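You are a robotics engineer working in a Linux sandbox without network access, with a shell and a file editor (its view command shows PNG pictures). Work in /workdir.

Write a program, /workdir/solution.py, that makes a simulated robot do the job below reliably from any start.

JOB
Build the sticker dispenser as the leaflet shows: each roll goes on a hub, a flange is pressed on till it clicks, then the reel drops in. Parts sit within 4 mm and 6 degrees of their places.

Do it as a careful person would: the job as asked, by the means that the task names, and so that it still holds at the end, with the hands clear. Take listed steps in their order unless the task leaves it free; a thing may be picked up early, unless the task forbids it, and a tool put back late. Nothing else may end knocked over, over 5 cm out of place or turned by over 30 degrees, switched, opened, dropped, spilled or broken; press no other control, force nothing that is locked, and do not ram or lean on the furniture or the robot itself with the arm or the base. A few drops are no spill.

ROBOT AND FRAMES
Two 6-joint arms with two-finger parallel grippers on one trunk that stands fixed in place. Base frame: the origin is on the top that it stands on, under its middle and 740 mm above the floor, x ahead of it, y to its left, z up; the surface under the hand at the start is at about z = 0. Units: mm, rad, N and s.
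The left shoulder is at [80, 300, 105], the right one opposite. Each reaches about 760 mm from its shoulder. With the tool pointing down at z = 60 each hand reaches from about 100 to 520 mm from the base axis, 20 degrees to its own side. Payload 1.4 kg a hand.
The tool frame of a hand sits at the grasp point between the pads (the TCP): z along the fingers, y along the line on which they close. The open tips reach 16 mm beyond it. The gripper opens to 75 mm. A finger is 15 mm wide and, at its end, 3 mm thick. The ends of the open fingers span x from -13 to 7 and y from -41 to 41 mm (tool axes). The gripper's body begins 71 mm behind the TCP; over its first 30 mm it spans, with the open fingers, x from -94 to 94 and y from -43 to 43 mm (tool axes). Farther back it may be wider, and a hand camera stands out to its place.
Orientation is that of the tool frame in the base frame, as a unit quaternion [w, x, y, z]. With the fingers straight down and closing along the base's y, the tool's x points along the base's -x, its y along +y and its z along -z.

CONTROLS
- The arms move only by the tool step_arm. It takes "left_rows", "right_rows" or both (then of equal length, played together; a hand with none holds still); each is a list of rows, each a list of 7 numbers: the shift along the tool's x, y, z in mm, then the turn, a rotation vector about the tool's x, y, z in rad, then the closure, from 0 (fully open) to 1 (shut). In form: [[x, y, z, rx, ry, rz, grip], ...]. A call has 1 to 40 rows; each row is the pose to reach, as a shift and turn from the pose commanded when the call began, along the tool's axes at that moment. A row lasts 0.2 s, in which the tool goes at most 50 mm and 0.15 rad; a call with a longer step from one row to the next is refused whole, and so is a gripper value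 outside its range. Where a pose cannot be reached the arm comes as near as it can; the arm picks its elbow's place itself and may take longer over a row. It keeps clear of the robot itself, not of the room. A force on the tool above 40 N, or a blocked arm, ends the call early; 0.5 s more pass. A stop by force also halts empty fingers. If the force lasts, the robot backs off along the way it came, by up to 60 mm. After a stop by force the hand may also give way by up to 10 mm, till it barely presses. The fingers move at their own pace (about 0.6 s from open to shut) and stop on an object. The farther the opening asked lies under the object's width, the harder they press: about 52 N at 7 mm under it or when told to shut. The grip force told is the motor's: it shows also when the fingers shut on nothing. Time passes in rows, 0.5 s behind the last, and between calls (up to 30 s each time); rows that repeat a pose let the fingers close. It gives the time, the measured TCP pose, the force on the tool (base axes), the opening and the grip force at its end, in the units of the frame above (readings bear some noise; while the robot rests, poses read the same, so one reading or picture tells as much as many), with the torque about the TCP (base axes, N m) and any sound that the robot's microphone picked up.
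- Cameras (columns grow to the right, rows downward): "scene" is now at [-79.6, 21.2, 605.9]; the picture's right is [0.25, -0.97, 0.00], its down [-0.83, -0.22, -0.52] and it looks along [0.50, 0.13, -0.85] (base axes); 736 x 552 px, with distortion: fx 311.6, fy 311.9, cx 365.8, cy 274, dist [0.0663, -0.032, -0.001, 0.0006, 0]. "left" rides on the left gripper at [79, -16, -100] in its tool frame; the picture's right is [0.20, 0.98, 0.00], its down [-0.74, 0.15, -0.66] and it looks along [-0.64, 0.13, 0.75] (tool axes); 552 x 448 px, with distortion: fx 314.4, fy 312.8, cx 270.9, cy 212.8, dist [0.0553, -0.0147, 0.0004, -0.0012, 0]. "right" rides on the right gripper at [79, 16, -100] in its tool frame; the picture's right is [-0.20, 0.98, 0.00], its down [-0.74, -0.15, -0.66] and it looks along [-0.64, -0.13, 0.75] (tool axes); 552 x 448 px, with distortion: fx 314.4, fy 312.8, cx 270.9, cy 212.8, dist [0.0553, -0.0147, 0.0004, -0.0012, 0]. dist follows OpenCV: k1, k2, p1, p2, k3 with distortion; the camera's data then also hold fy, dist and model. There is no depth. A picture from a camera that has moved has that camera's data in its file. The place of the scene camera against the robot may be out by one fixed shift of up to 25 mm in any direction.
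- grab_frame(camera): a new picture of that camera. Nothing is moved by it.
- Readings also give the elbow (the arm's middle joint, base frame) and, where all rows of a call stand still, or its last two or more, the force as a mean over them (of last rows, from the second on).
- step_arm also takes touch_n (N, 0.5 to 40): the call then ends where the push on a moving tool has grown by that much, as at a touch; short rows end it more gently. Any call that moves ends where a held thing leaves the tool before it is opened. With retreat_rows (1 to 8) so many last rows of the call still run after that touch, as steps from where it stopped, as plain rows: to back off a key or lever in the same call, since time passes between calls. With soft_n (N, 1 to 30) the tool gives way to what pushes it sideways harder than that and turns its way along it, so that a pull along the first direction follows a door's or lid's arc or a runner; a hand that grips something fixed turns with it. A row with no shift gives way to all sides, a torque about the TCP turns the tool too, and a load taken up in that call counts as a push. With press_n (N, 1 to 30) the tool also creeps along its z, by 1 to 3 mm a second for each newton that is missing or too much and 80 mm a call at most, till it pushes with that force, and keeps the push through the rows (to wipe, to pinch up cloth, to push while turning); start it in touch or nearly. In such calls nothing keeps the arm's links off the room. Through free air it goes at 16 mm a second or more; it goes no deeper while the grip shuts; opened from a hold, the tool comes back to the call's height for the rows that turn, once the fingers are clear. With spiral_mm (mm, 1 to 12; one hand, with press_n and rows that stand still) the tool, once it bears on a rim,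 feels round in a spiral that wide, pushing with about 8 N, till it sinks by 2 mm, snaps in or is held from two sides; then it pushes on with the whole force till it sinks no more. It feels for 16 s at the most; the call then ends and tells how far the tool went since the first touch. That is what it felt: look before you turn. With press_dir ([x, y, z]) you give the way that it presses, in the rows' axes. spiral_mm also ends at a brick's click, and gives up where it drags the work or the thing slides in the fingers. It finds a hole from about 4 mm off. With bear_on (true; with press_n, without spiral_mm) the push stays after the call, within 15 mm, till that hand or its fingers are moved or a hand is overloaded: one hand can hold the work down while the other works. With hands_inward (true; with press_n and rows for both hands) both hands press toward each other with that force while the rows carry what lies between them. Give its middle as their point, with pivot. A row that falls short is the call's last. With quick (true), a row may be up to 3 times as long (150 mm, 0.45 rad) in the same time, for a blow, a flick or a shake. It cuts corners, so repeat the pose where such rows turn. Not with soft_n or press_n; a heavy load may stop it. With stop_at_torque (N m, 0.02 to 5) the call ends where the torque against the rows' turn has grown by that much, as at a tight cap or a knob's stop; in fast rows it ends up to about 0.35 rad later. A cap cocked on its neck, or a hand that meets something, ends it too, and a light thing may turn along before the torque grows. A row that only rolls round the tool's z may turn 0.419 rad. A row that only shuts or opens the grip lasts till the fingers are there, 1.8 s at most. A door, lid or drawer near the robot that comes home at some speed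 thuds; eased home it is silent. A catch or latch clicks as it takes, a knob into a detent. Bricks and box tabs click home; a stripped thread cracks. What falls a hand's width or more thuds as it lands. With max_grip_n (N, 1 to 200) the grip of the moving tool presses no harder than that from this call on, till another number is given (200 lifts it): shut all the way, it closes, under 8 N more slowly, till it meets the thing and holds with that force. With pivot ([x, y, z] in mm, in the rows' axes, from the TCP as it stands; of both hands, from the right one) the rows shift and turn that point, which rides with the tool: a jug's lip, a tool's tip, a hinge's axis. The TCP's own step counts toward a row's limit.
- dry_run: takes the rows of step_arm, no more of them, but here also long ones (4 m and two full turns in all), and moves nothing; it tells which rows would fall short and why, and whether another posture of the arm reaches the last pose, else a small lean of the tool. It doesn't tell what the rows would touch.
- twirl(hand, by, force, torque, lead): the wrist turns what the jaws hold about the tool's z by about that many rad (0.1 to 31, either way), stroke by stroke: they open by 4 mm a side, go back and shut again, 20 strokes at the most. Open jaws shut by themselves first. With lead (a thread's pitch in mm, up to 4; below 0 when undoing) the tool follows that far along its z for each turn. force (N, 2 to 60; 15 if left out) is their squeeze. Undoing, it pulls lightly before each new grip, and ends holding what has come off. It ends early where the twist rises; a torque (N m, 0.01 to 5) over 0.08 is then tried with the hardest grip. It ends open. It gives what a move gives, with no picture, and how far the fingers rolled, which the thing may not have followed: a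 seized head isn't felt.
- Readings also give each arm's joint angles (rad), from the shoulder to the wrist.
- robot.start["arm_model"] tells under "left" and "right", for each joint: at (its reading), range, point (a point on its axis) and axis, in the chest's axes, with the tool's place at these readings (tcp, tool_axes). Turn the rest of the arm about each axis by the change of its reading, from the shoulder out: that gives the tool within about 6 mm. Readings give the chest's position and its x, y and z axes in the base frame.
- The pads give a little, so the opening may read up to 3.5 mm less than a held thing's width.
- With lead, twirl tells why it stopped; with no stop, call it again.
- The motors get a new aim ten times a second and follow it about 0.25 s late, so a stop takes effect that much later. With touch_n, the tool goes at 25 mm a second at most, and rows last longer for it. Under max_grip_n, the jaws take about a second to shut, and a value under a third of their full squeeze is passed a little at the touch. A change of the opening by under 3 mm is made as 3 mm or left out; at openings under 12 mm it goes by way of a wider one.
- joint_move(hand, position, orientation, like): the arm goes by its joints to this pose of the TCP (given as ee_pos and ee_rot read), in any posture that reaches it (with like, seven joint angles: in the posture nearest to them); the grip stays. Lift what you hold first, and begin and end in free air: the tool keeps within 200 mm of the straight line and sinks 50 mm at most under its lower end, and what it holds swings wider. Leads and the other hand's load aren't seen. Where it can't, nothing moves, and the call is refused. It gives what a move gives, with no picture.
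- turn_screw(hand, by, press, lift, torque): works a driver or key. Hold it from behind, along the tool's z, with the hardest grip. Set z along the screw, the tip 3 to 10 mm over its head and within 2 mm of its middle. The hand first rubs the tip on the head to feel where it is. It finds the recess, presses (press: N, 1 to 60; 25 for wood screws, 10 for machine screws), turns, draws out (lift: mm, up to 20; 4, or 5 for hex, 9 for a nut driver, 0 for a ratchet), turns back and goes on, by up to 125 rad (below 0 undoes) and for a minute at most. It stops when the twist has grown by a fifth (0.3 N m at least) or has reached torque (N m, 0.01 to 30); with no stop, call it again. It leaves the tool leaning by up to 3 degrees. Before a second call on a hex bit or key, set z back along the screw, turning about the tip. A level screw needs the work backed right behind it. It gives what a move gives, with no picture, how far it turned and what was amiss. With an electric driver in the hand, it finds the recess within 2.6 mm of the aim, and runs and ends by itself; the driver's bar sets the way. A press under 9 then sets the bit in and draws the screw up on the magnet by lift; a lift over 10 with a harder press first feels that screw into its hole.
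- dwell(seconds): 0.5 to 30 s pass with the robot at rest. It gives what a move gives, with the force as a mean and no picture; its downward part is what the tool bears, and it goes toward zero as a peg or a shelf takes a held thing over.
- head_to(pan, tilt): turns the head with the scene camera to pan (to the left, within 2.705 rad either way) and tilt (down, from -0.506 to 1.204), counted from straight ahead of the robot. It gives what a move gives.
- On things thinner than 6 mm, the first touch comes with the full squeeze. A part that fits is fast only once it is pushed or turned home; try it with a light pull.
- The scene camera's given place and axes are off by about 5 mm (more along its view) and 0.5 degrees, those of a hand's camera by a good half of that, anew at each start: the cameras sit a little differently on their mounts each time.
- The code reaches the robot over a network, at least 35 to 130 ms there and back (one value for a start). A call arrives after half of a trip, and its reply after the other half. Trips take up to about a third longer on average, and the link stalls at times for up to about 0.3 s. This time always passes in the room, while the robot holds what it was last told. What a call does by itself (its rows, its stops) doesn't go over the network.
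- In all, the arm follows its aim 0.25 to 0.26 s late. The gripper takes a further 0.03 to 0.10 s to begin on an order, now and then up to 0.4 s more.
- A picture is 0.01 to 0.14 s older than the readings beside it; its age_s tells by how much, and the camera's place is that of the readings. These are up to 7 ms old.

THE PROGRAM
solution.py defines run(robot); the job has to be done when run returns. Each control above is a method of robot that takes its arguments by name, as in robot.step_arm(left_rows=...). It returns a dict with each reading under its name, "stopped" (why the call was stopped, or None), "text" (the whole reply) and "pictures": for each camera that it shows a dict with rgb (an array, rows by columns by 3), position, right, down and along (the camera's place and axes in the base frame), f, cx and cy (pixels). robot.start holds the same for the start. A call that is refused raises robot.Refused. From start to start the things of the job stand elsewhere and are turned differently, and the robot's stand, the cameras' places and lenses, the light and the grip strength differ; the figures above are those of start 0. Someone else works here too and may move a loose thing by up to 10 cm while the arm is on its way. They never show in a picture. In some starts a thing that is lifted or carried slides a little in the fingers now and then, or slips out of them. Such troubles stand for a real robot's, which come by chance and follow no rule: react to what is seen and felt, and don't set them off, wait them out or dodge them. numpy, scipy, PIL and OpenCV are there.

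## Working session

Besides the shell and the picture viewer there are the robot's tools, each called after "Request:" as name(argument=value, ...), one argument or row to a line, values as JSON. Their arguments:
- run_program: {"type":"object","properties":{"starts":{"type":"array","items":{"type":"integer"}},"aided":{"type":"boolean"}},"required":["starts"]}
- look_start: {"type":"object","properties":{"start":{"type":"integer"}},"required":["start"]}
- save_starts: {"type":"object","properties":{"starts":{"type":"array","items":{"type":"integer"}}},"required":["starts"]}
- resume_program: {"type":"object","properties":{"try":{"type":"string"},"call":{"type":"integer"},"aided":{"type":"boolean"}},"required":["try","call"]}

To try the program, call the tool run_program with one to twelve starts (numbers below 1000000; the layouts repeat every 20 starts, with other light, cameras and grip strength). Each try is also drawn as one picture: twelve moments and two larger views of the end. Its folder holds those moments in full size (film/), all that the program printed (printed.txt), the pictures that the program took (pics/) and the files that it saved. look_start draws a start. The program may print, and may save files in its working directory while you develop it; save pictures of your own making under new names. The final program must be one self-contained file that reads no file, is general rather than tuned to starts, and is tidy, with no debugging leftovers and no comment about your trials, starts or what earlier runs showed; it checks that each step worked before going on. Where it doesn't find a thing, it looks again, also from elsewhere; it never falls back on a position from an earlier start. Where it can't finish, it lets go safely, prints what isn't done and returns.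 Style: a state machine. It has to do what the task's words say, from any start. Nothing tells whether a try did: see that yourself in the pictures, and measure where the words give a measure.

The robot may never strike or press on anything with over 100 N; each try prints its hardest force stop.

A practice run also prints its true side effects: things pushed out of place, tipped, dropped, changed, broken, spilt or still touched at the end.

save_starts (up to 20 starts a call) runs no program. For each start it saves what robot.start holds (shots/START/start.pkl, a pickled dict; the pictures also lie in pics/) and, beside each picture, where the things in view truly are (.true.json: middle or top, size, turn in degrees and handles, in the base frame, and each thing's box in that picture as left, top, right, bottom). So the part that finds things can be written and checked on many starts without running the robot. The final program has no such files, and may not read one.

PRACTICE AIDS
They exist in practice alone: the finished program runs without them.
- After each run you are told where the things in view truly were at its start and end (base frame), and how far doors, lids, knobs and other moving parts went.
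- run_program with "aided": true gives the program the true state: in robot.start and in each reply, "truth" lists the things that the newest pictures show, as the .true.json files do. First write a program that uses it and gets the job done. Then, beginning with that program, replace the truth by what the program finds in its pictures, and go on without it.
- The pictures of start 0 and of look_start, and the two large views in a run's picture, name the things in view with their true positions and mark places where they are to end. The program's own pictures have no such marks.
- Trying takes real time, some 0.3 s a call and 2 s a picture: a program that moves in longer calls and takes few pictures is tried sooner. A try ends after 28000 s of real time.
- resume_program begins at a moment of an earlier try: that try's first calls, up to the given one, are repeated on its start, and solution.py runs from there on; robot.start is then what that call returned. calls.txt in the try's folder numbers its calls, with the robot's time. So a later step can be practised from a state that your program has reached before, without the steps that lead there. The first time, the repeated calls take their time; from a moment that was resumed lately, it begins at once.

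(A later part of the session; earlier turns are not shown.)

Request:
run_program(
  starts=[860038,860039,860040,860041,860042,860043,860044,860045],
)

```text
start 860038: the program ran to its end; ended at 621 s after 357 calls; force stops 0; side effects: none; picture: runs/063_start860038/film.png
truly, at the start (base frame, mm): dispenser base middle [398.0, 5.0, 52.0], turned -87.0 degrees; side cheek middle [440.0, 230.0, 49.0], turned 180.0 degrees; reel hub middle [385.0, 233.0, 53.0], turned -177.0 degrees; yellow sticker roll middle [468.0, -267.0, 30.0], turned -17.0 degrees; side cheek middle [440.0, -170.0, 49.0], turned 180.0 degrees; reel hub middle [376.0, -184.0, 53.0], turned 53.0 degrees; red sticker roll middle [462.0, 417.0, 21.0], turned 94.0 degrees; peel bar middle [254.0, 30.0, 23.0], turned -90.0 degrees; reel flange middle [234.0, 252.0, 15.0], turned 14.0 degrees; reel flange middle [194.0, -225.0, 11.0], turned 47.0 degrees; yellow t-shirt middle [329.0, -528.0, 32.0], its own corners (two of the hem, then the upper outer ends) [[325.0, -449.0, 1.0], [333.0, -521.0, 1.0], [231.0, -577.0, 1.0], [406.0, -473.0, 1.0]], the middle of its top edge [307.0, -612.0, 5.0], 20% lying open; green work board middle [355.0, 30.0, 12.0], turned -90.0 degrees; duster middle [282.0, 595.0, 20.0], its own corners [[341.0, 618.0, 1.0], [401.0, 563.0, 24.0], [206.0, 548.0, 1.0], [282.0, 695.0, 1.0]], 23% lying open; sticker dispenser leaflet middle [628.0, 19.0, 133.0], turned -89.0 degrees
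truly, at the end (base frame, mm): dispenser base middle [398.0, 5.0, 52.0], turned -87.0 degrees; side cheek middle [394.0, 92.0, 55.0], turned -87.0 degrees; reel hub middle [418.0, -40.0, 74.0], turned 3.0 degrees; yellow sticker roll middle [414.0, 53.0, 73.0], turned 3.0 degrees; side cheek middle [402.0, -82.0, 55.0], turned -87.0 degrees; reel hub middle [414.0, 53.0, 74.0], turned 3.0 degrees; red sticker roll middle [418.0, -41.0, 73.0], turned -177.0 degrees; peel bar middle [368.0, 4.0, 49.0], turned -87.0 degrees; reel flange middle [419.0, -68.0, 74.0], turned -177.0 degrees; reel flange middle [413.0, 81.0, 74.0], turned 3.0 degrees; duster middle [282.0, 595.0, 20.0], its own corners [[341.0, 618.0, 1.0], [401.0, 563.0, 24.0], [206.0, 548.0, 1.0], [282.0, 695.0, 1.0]], 23% lying open; yellow t-shirt middle [329.0, -528.0, 32.0], its own corners (two of the hem, then the upper outer ends) [[325.0, -449.0, 1.0], [333.0, -521.0, 1.0], [231.0, -577.0, 1.0], [406.0, -473.0, 1.0]], the middle of its top edge [307.0, -612.0, 5.0], 20% lying open
The dispenser is built.

start 860039: the program ran to its end; ended at 568 s after 343 calls; force stops 0; side effects: none; picture: runs/063_start860039/film.png
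truly, at the start (base frame, mm): dispenser base middle [389.0, 127.0, 52.0], turned -63.0 degrees; side cheek middle [440.0, 330.0, 49.0], turned 180.0 degrees; reel hub middle [335.0, 315.0, 55.0], turned 90.0 degrees; yellow sticker roll middle [441.0, -280.0, 21.0], turned 169.0 degrees; side cheek middle [440.0, -70.0, 49.0], turned 180.0 degrees; reel hub middle [335.0, -55.0, 55.0], turned 90.0 degrees; red sticker roll middle [443.0, 512.0, 21.0], turned 89.0 degrees; peel bar middle [254.0, 130.0, 23.0], turned -90.0 degrees; reel flange middle [224.0, 392.0, 15.0], turned -52.0 degrees; reel flange middle [124.0, -145.0, 6.0], turned 119.0 degrees; yellow t-shirt middle [329.0, -428.0, 32.0], its own corners (two of the hem, then the upper outer ends) [[325.0, -349.0, 1.0], [333.0, -421.0, 1.0], [231.0, -477.0, 1.0], [406.0, -373.0, 1.0]], the middle of its top edge [307.0, -512.0, 5.0], 20% lying open; green work board middle [355.0, 130.0, 12.0], turned -90.0 degrees; sticker dispenser leaflet middle [628.0, 89.0, 133.0], turned -92.0 degrees; duster middle [282.0, 695.0, 20.0], its own corners [[341.0, 718.0, 1.0], [401.0, 663.0, 24.0], [206.0, 648.0, 1.0], [282.0, 795.0, 1.0]], 23% lying open
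truly, at the end (base frame, mm): dispenser base middle [389.0, 127.0, 52.0], turned -63.0 degrees; side cheek middle [349.0, 204.0, 55.0], turned -63.0 degrees; reel hub middle [427.0, 93.0, 74.0], turned -153.0 degrees; yellow sticker roll middle [384.0, 175.0, 73.0], turned -153.0 degrees; side cheek middle [428.0, 49.0, 55.0], turned -63.0 degrees; reel hub middle [384.0, 176.0, 74.0], turned -153.0 degrees; red sticker roll middle [427.0, 93.0, 73.0], turned -153.0 degrees; peel bar middle [361.0, 114.0, 49.0], turned -63.0 degrees; reel flange middle [440.0, 68.0, 74.0], turned 27.0 degrees; reel flange middle [371.0, 201.0, 74.0], turned -153.0 degrees; duster middle [282.0, 695.0, 20.0], its own corners [[341.0, 718.0, 1.0], [401.0, 663.0, 24.0], [206.0, 648.0, 1.0], [282.0, 795.0, 1.0]], 23% lying open; yellow t-shirt middle [329.0, -428.0, 32.0], its own corners (two of the hem, then the upper outer ends) [[325.0, -349.0, 1.0], [333.0, -421.0, 1.0], [231.0, -477.0, 1.0], [406.0, -373.0, 1.0]], the middle of its top edge [307.0, -512.0, 5.0], 20% lying open
The dispenser is built.

start 860040: the program ran to its end; ended at 890 s after 516 calls; force stops 0; side effects: none; picture: runs/063_start860040/film.png
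truly, at the start (base frame, mm): dispenser base middle [375.0, 130.0, 52.0], turned -90.0 degrees; side cheek middle [440.0, 330.0, 49.0], turned 180.0 degrees; reel hub middle [335.0, 315.0, 55.0], turned 90.0 degrees; yellow sticker roll middle [372.0, -219.0, 28.0], turned 35.0 degrees; side cheek middle [440.0, -70.0, 49.0], turned 180.0 degrees; reel hub middle [384.0, -82.0, 53.0], turned -92.0 degrees; red sticker roll middle [393.0, 481.0, 28.0], turned -145.0 degrees; peel bar middle [254.0, 130.0, 23.0], turned -90.0 degrees; reel flange middle [199.0, 389.0, 12.0], turned -93.0 degrees; reel flange middle [168.0, -232.0, 6.0], turned -104.0 degrees; yellow t-shirt middle [329.0, -428.0, 32.0], its own corners (two of the hem, then the upper outer ends) [[325.0, -349.0, 1.0], [333.0, -421.0, 1.0], [231.0, -477.0, 1.0], [406.0, -373.0, 1.0]], the middle of its top edge [307.0, -512.0, 5.0], 20% lying open; green work board middle [355.0, 130.0, 12.0], turned -90.0 degrees; sticker dispenser leaflet middle [615.0, 27.0, 133.0], turned -88.0 degrees; duster middle [282.0, 695.0, 20.0], its own corners [[341.0, 718.0, 1.0], [401.0, 663.0, 24.0], [206.0, 648.0, 1.0], [282.0, 795.0, 1.0]], 23% lying open
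truly, at the end (base frame, mm): dispenser base middle [375.0, 130.0, 52.0], turned -90.0 degrees; side cheek middle [375.0, 217.0, 55.0], turned -90.0 degrees; reel hub middle [394.0, 82.0, 74.0], turned -180.0 degrees; yellow sticker roll middle [393.0, 176.0, 73.0], turned -180.0 degrees; side cheek middle [375.0, 43.0, 55.0], turned -90.0 degrees; reel hub middle [393.0, 177.0, 74.0], turned 0.0 degrees; red sticker roll middle [394.0, 82.0, 73.0], turned 0.0 degrees; peel bar middle [345.0, 130.0, 49.0], turned -90.0 degrees; reel flange middle [393.0, 205.0, 74.0], turned -180.0 degrees; reel flange middle [394.0, 54.0, 74.0], turned 0.0 degrees; duster middle [282.0, 695.0, 20.0], its own corners [[341.0, 718.0, 1.0], [401.0, 663.0, 24.0], [206.0, 648.0, 1.0], [282.0, 795.0, 1.0]], 23% lying open; yellow t-shirt middle [329.0, -428.0, 32.0], its own corners (two of the hem, then the upper outer ends) [[325.0, -349.0, 1.0], [333.0, -421.0, 1.0], [231.0, -477.0, 1.0], [406.0, -373.0, 1.0]], the middle of its top edge [307.0, -512.0, 5.0], 20% lying open
Trouble with cheek 2: the load has slipped in the fingers.
Trouble with the bar: the load has slipped in the fingers.
The dispenser is built.

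start 860041: the program ran to its end; ended at 580 s after 338 calls; force stops 0; side effects: none; picture: runs/063_start860041/film.png
truly, at the start (base frame, mm): dispenser base middle [374.0, 102.0, 52.0], turned 91.0 degrees; side cheek middle [440.0, 330.0, 49.0], turned -180.0 degrees; reel hub middle [389.0, 289.0, 46.0], turned 174.0 degrees; yellow sticker roll middle [406.0, -226.0, 27.0], turned 24.0 degrees; side cheek middle [440.0, -70.0, 49.0], turned 180.0 degrees; reel hub middle [377.0, -88.0, 53.0], turned -8.0 degrees; red sticker roll middle [414.0, 424.0, 30.0], turned -99.0 degrees; peel bar middle [254.0, 130.0, 23.0], turned -90.0 degrees; reel flange middle [269.0, 525.0, 6.0], turned 16.0 degrees; reel flange middle [88.0, -125.0, 6.0], turned 152.0 degrees; yellow t-shirt middle [329.0, -428.0, 32.0], its own corners (two of the hem, then the upper outer ends) [[325.0, -349.0, 1.0], [333.0, -421.0, 1.0], [231.0, -477.0, 1.0], [406.0, -373.0, 1.0]], the middle of its top edge [307.0, -512.0, 5.0], 20% lying open; green work board middle [355.0, 130.0, 12.0], turned -90.0 degrees; sticker dispenser leaflet middle [613.0, 163.0, 133.0], turned -89.0 degrees; duster middle [282.0, 695.0, 20.0], its own corners [[341.0, 718.0, 1.0], [401.0, 663.0, 24.0], [206.0, 648.0, 1.0], [282.0, 795.0, 1.0]], 23% lying open
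truly, at the end (base frame, mm): dispenser base middle [374.0, 102.0, 52.0], turned 91.0 degrees; side cheek middle [373.0, 189.0, 55.0], turned 91.0 degrees; reel hub middle [355.0, 148.0, 74.0], turned 1.0 degrees; yellow sticker roll middle [356.0, 56.0, 73.0], turned 0.0 degrees; side cheek middle [375.0, 15.0, 55.0], turned 91.0 degrees; reel hub middle [356.0, 55.0, 74.0], turned 180.0 degrees; red sticker roll middle [355.0, 147.0, 73.0], turned 1.0 degrees; peel bar middle [404.0, 100.0, 49.0], turned -89.0 degrees; reel flange middle [354.0, 176.0, 74.0], turned -179.0 degrees; reel flange middle [356.0, 27.0, 74.0], turned 0.0 degrees; duster middle [282.0, 695.0, 20.0], its own corners [[341.0, 718.0, 1.0], [401.0, 663.0, 24.0], [206.0, 648.0, 1.0], [282.0, 795.0, 1.0]], 23% lying open; yellow t-shirt middle [329.0, -428.0, 32.0], its own corners (two of the hem, then the upper outer ends) [[325.0, -349.0, 1.0], [333.0, -421.0, 1.0], [231.0, -477.0, 1.0], [406.0, -373.0, 1.0]], the middle of its top edge [307.0, -512.0, 5.0], 20% lying open
The dispenser is built.

start 860042: the program ran to its end; ended at 769 s after 477 calls; force stops 0; side effects: none; picture: runs/063_start860042/film.png
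truly, at the start (base frame, mm): dispenser base middle [325.0, -220.0, 52.0], turned -90.0 degrees; side cheek middle [390.0, -20.0, 49.0], turned -180.0 degrees; reel hub middle [334.0, -16.0, 53.0], turned -162.0 degrees; yellow sticker roll middle [360.0, -569.0, 28.0], turned -179.0 degrees; side cheek middle [390.0, -420.0, 49.0], turned -180.0 degrees; reel hub middle [299.0, -324.0, 42.0], turned 1.0 degrees; red sticker roll middle [200.0, -65.0, 30.0], turned -117.0 degrees; peel bar middle [204.0, -220.0, 23.0], turned -90.0 degrees; reel flange middle [244.0, 190.0, 6.0], turned -90.0 degrees; reel flange middle [203.0, -590.0, 6.0], turned -65.0 degrees; green work board middle [305.0, -220.0, 12.0], turned -90.0 degrees; sticker dispenser leaflet middle [558.0, -195.0, 133.0], turned -90.0 degrees; duster middle [232.0, 345.0, 20.0], its own corners [[291.0, 368.0, 1.0], [351.0, 313.0, 24.0], [156.0, 298.0, 1.0], [232.0, 445.0, 1.0]], 23% lying open
truly, at the end (base frame, mm): dispenser base middle [325.0, -220.0, 52.0], turned -90.0 degrees; side cheek middle [325.0, -307.0, 55.0], turned -90.0 degrees; reel hub middle [343.0, -174.0, 74.0], turned 0.0 degrees; yellow sticker roll middle [343.0, -174.0, 73.0], turned -180.0 degrees; side cheek middle [325.0, -133.0, 55.0], turned -90.0 degrees; reel hub middle [343.0, -266.0, 74.0], turned 180.0 degrees; red sticker roll middle [343.0, -266.0, 73.0], turned 0.0 degrees; peel bar middle [296.0, -219.0, 49.0], turned -90.0 degrees; reel flange middle [343.0, -294.0, 74.0], turned 0.0 degrees; reel flange middle [343.0, -146.0, 74.0], turned -180.0 degrees; yellow t-shirt middle [279.0, -778.0, 32.0], its own corners (two of the hem, then the upper outer ends) [[275.0, -699.0, 1.0], [283.0, -771.0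, 1.0], [181.0, -827.0, 1.0], [356.0, -723.0, 1.0]], the middle of its top edge [257.0, -862.0, 5.0], 20% lying open; duster middle [232.0, 345.0, 20.0], its own corners [[291.0, 368.0, 1.0], [351.0, 313.0, 24.0], [156.0, 298.0, 1.0], [232.0, 445.0, 1.0]], 23% lying open
The dispenser is built.

start 860043: the program ran to its end; ended at 515 s after 303 calls; force stops 0; side effects: none; picture: runs/063_start860043/film.png
truly, at the start (base frame, mm): dispenser base middle [390.0, 221.0, 52.0], turned -70.0 degrees; side cheek middle [440.0, 430.0, 49.0], turned 180.0 degrees; reel hub middle [335.0, 415.0, 55.0], turned 90.0 degrees; yellow sticker roll middle [396.0, -105.0, 30.0], turned 165.0 degrees; side cheek middle [440.0, 30.0, 49.0], turned 180.0 degrees; reel hub middle [335.0, 45.0, 55.0], turned 90.0 degrees; red sticker roll middle [453.0, 557.0, 30.0], turned -63.0 degrees; peel bar middle [254.0, 230.0, 23.0], turned -90.0 degrees; reel flange middle [57.0, 481.0, 6.0], turned -171.0 degrees; reel flange middle [133.0, 16.0, 6.0], turned -41.0 degrees; yellow t-shirt middle [329.0, -328.0, 32.0], its own corners (two of the hem, then the upper outer ends) [[325.0, -249.0, 1.0], [333.0, -321.0, 1.0], [231.0, -377.0, 1.0], [406.0, -273.0, 1.0]], the middle of its top edge [307.0, -412.0, 5.0], 20% lying open; duster middle [282.0, 795.0, 20.0], its own corners [[341.0, 818.0, 1.0], [401.0, 763.0, 24.0], [206.0, 748.0, 1.0], [282.0, 895.0, 1.0]], 23% lying open; green work board middle [355.0, 230.0, 12.0], turned -90.0 degrees
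truly, at the end (base frame, mm): dispenser base middle [390.0, 221.0, 52.0], turned -70.0 degrees; side cheek middle [420.0, 139.0, 55.0], turned -70.0 degrees; reel hub middle [392.0, 271.0, 74.0], turned -160.0 degrees; yellow sticker roll middle [391.0, 270.0, 73.0], turned 20.0 degrees; side cheek middle [361.0, 303.0, 55.0], turned -70.0 degrees; reel hub middle [423.0, 184.0, 74.0], turned 20.0 degrees; red sticker roll middle [422.0, 185.0, 73.0], turned -160.0 degrees; peel bar middle [362.0, 209.0, 49.0], turned -70.0 degrees; reel flange middle [382.0, 297.0, 74.0], turned -160.0 degrees; reel flange middle [432.0, 158.0, 74.0], turned 20.0 degrees; duster middle [282.0, 795.0, 20.0], its own corners [[341.0, 818.0, 1.0], [401.0, 763.0, 24.0], [206.0, 748.0, 1.0], [282.0, 895.0, 1.0]], 23% lying open; yellow t-shirt middle [329.0, -328.0, 32.0], its own corners (two of the hem, then the upper outer ends) [[325.0, -249.0, 1.0], [333.0, -321.0, 1.0], [231.0, -377.0, 1.0], [406.0, -273.0, 1.0]], the middle of its top edge [307.0, -412.0, 5.0], 20% lying open
Trouble with the red reel: the load has slipped in the fingers.
The dispenser is built.

start 860044: the program ran to its end; ended at 503 s after 296 calls; force stops 0; side effects: none; picture: runs/063_start860044/film.png
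truly, at the start (base frame, mm): dispenser base middle [375.0, 230.0, 52.0], turned -90.0 degrees; side cheek middle [440.0, 430.0, 49.0], turned 180.0 degrees; reel hub middle [335.0, 415.0, 55.0], turned 90.0 degrees; yellow sticker roll middle [330.0, -92.0, 30.0], turned -140.0 degrees; side cheek middle [440.0, 30.0, 49.0], turned 180.0 degrees; reel hub middle [335.0, 45.0, 55.0], turned 90.0 degrees; peel bar middle [254.0, 230.0, 23.0], turned -90.0 degrees; reel flange middle [129.0, 463.0, 6.0], turned -167.0 degrees; reel flange middle [208.0, -41.0, 13.0], turned -117.0 degrees; yellow t-shirt middle [329.0, -328.0, 32.0], its own corners (two of the hem, then the upper outer ends) [[325.0, -249.0, 1.0], [333.0, -321.0, 1.0], [231.0, -377.0, 1.0], [406.0, -273.0, 1.0]], the middle of its top edge [307.0, -412.0, 5.0], 20% lying open; green work board middle [355.0, 230.0, 12.0], turned -90.0 degrees; sticker dispenser leaflet middle [631.0, 241.0, 133.0], turned -91.0 degrees
truly, at the end (base frame, mm): dispenser base middle [375.0, 230.0, 52.0], turned -90.0 degrees; side cheek middle [375.0, 143.0, 55.0], turned -90.0 degrees; reel hub middle [392.0, 276.0, 74.0], turned -180.0 degrees; yellow sticker roll middle [392.0, 275.0, 73.0], turned 0.0 degrees; side cheek middle [375.0, 317.0, 55.0], turned -90.0 degrees; reel hub middle [393.0, 184.0, 74.0], turned -180.0 degrees; red sticker roll middle [393.0, 185.0, 73.0], turned -180.0 degrees; peel bar middle [345.0, 230.0, 49.0], turned -90.0 degrees; reel flange middle [393.0, 156.0, 74.0], turned -180.0 degrees; reel flange middle [392.0, 304.0, 74.0], turned -180.0 degrees; duster middle [282.0, 795.0, 20.0], its own corners [[341.0, 818.0, 1.0], [401.0, 763.0, 24.0], [206.0, 748.0, 1.0], [282.0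, 895.0, 1.0]], 23% lying open; yellow t-shirt middle [329.0, -328.0, 32.0], its own corners (two of the hem, then the upper outer ends) [[325.0, -249.0, 1.0], [333.0, -321.0, 1.0], [231.0, -377.0, 1.0], [406.0, -273.0, 1.0]], the middle of its top edge [307.0, -412.0, 5.0], 20% lying open
The dispenser is built.

start 860045: the program ran to its end; ended at 545 s after 337 calls; force stops 0; side effects: none; picture: runs/063_start860045/film.png
truly, at the start (base frame, mm): dispenser base middle [375.0, 30.0, 52.0], turned -90.0 degrees; side cheek middle [440.0, 230.0, 49.0], turned 180.0 degrees; reel hub middle [335.0, 215.0, 55.0], turned 90.0 degrees; yellow sticker roll middle [507.0, -239.0, 27.0], turned 153.0 degrees; side cheek middle [440.0, -170.0, 49.0], turned 180.0 degrees; reel hub middle [412.0, -141.0, 44.0], turned -82.0 degrees; red sticker roll middle [261.0, 186.0, 30.0], turned -98.0 degrees; peel bar middle [254.0, 30.0, 23.0], turned -90.0 degrees; reel flange middle [263.0, 367.0, 15.0], turned -34.0 degrees; reel flange middle [246.0, -201.0, 15.0], turned -119.0 degrees; yellow t-shirt middle [329.0, -528.0, 32.0], its own corners (two of the hem, then the upper outer ends) [[325.0, -449.0, 1.0], [333.0, -521.0, 1.0], [231.0, -577.0, 1.0], [406.0, -473.0, 1.0]], the middle of its top edge [307.0, -612.0, 5.0], 20% lying open; green work board middle [355.0, 30.0, 12.0], turned -90.0 degrees; sticker dispenser leaflet middle [618.0, 45.0, 133.0], turned -92.0 degrees; duster middle [282.0, 595.0, 20.0], its own corners [[341.0, 618.0, 1.0], [401.0, 563.0, 24.0], [206.0, 548.0, 1.0], [282.0, 695.0, 1.0]], 23% lying open
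truly, at the end (base frame, mm): dispenser base middle [375.0, 30.0, 52.0], turned -90.0 degrees; side cheek middle [375.0, 117.0, 55.0], turned -90.0 degrees; reel hub middle [392.0, 77.0, 74.0], turned 0.0 degrees; yellow sticker roll middle [393.0, 76.0, 73.0], turned 0.0 degrees; side cheek middle [375.0, -57.0, 55.0], turned -90.0 degrees; reel hub middle [393.0, -17.0, 74.0], turned -180.0 degrees; red sticker roll middle [394.0, -16.0, 73.0], turned 0.0 degrees; peel bar middle [344.0, 29.0, 49.0], turned -90.0 degrees; reel flange middle [392.0, 105.0, 74.0], turned -180.0 degrees; reel flange middle [393.0, -45.0, 74.0], turned 0.0 degrees; duster middle [282.0, 595.0, 20.0], its own corners [[341.0, 618.0, 1.0], [401.0, 563.0, 24.0], [206.0, 548.0, 1.0], [282.0, 695.0, 1.0]], 23% lying open; yellow t-shirt middle [329.0, -528.0, 32.0], its own corners (two of the hem, then the upper outer ends) [[325.0, -449.0, 1.0], [333.0, -521.0, 1.0], [231.0, -577.0, 1.0], [406.0, -473.0, 1.0]], the middle of its top edge [307.0, -612.0, 5.0], 20% lying open
The dispenser is built.
```

```bash
cd /workdir; cmp solution.py final_v4.py && for d in runs/062_* runs/063_*; do cmp -s solution.py $d/solution.py || echo differs $d; done; grep -c "slipped" runs/06[23]_*/printed.txt | grep -v ':0'; grep -n -i "start [0-9]\|trial\|earlier run\|debug\|TODO\|truth" solution.py | head; python3 - <<'E'
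import cv2,numpy as np,glob,os
ims=[]
for d in sorted(glob.glob('runs/06[23]_*')):
    im=cv2.imread(sorted(glob.glob(d+'/film/*.png'))[-1])
    h=cv2.cvtColor(im,cv2.COLOR_BGR2HSV); m=((h[...,0]>50)&(h[...,0]<90)&(h[...,1]>60)).astype(np.uint8)
    n,l,s,c=cv2.connectedComponentsWithStats(m); x,y=c[1+s[1:,4].argmax()].astype(int)
    im=cv2.getRectSubPix(im,(200,130),(float(x),float(y-15))); im=cv2.resize(im,None,fx=1.5,fy=1.5)
    cv2.putText(im,d[-6:],(3,14),0,0.5,(0,255,255),2); ims.append(im)
top=np.vstack([np.hstack(ims[k:k+5]) for k in range(0,20,5)])
fs=sorted(f for f in glob.glob('runs/062_start860034/pics/*.png') if 'scene' not in f)
row=[]
for n in (135,165,200,255,290):
    f=min(fs,key=lambda f:abs(int(os.path.basename(f)[:3])-n)); im=cv2.resize(cv2.imread(f),(300,243)); cv2.putText(im,os.path.basename(f)[:-4],(3,14),0,0.5,(0,255,255),2); row.append(im)
cv2.imwrite('pics/a.png',np.vstack([top,np.hstack(row)]))
E
```

```text
runs/062_start860028/printed.txt:1
runs/063_start860040/printed.txt:2
runs/063_start860043/printed.txt:1
```

View /workdir/pics/a.png

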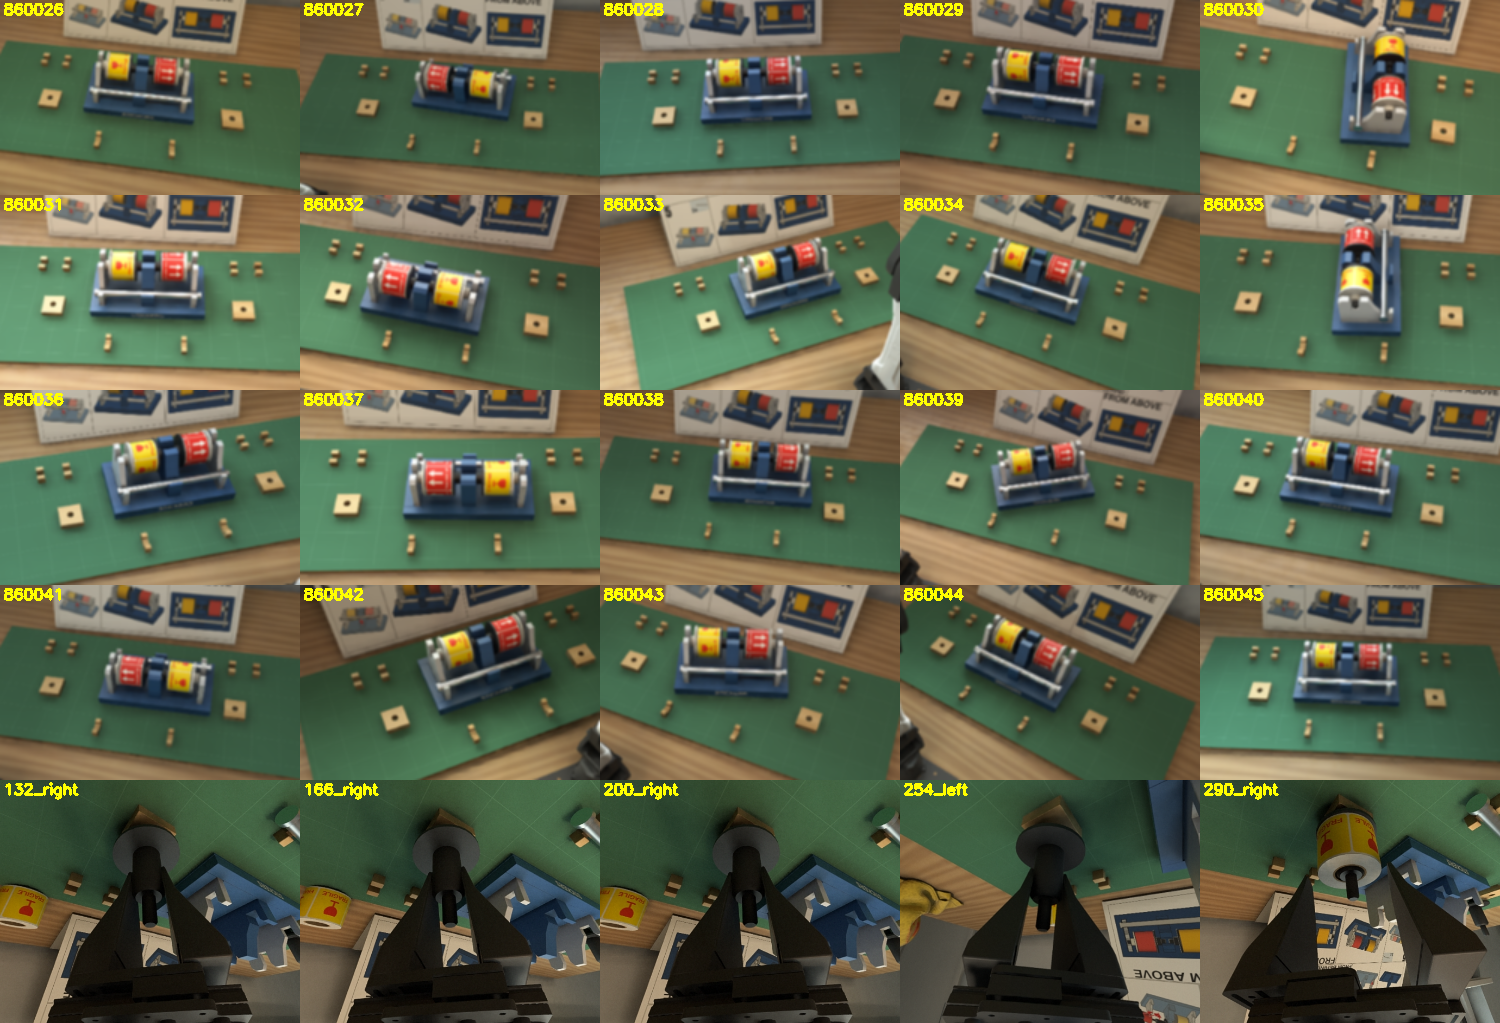

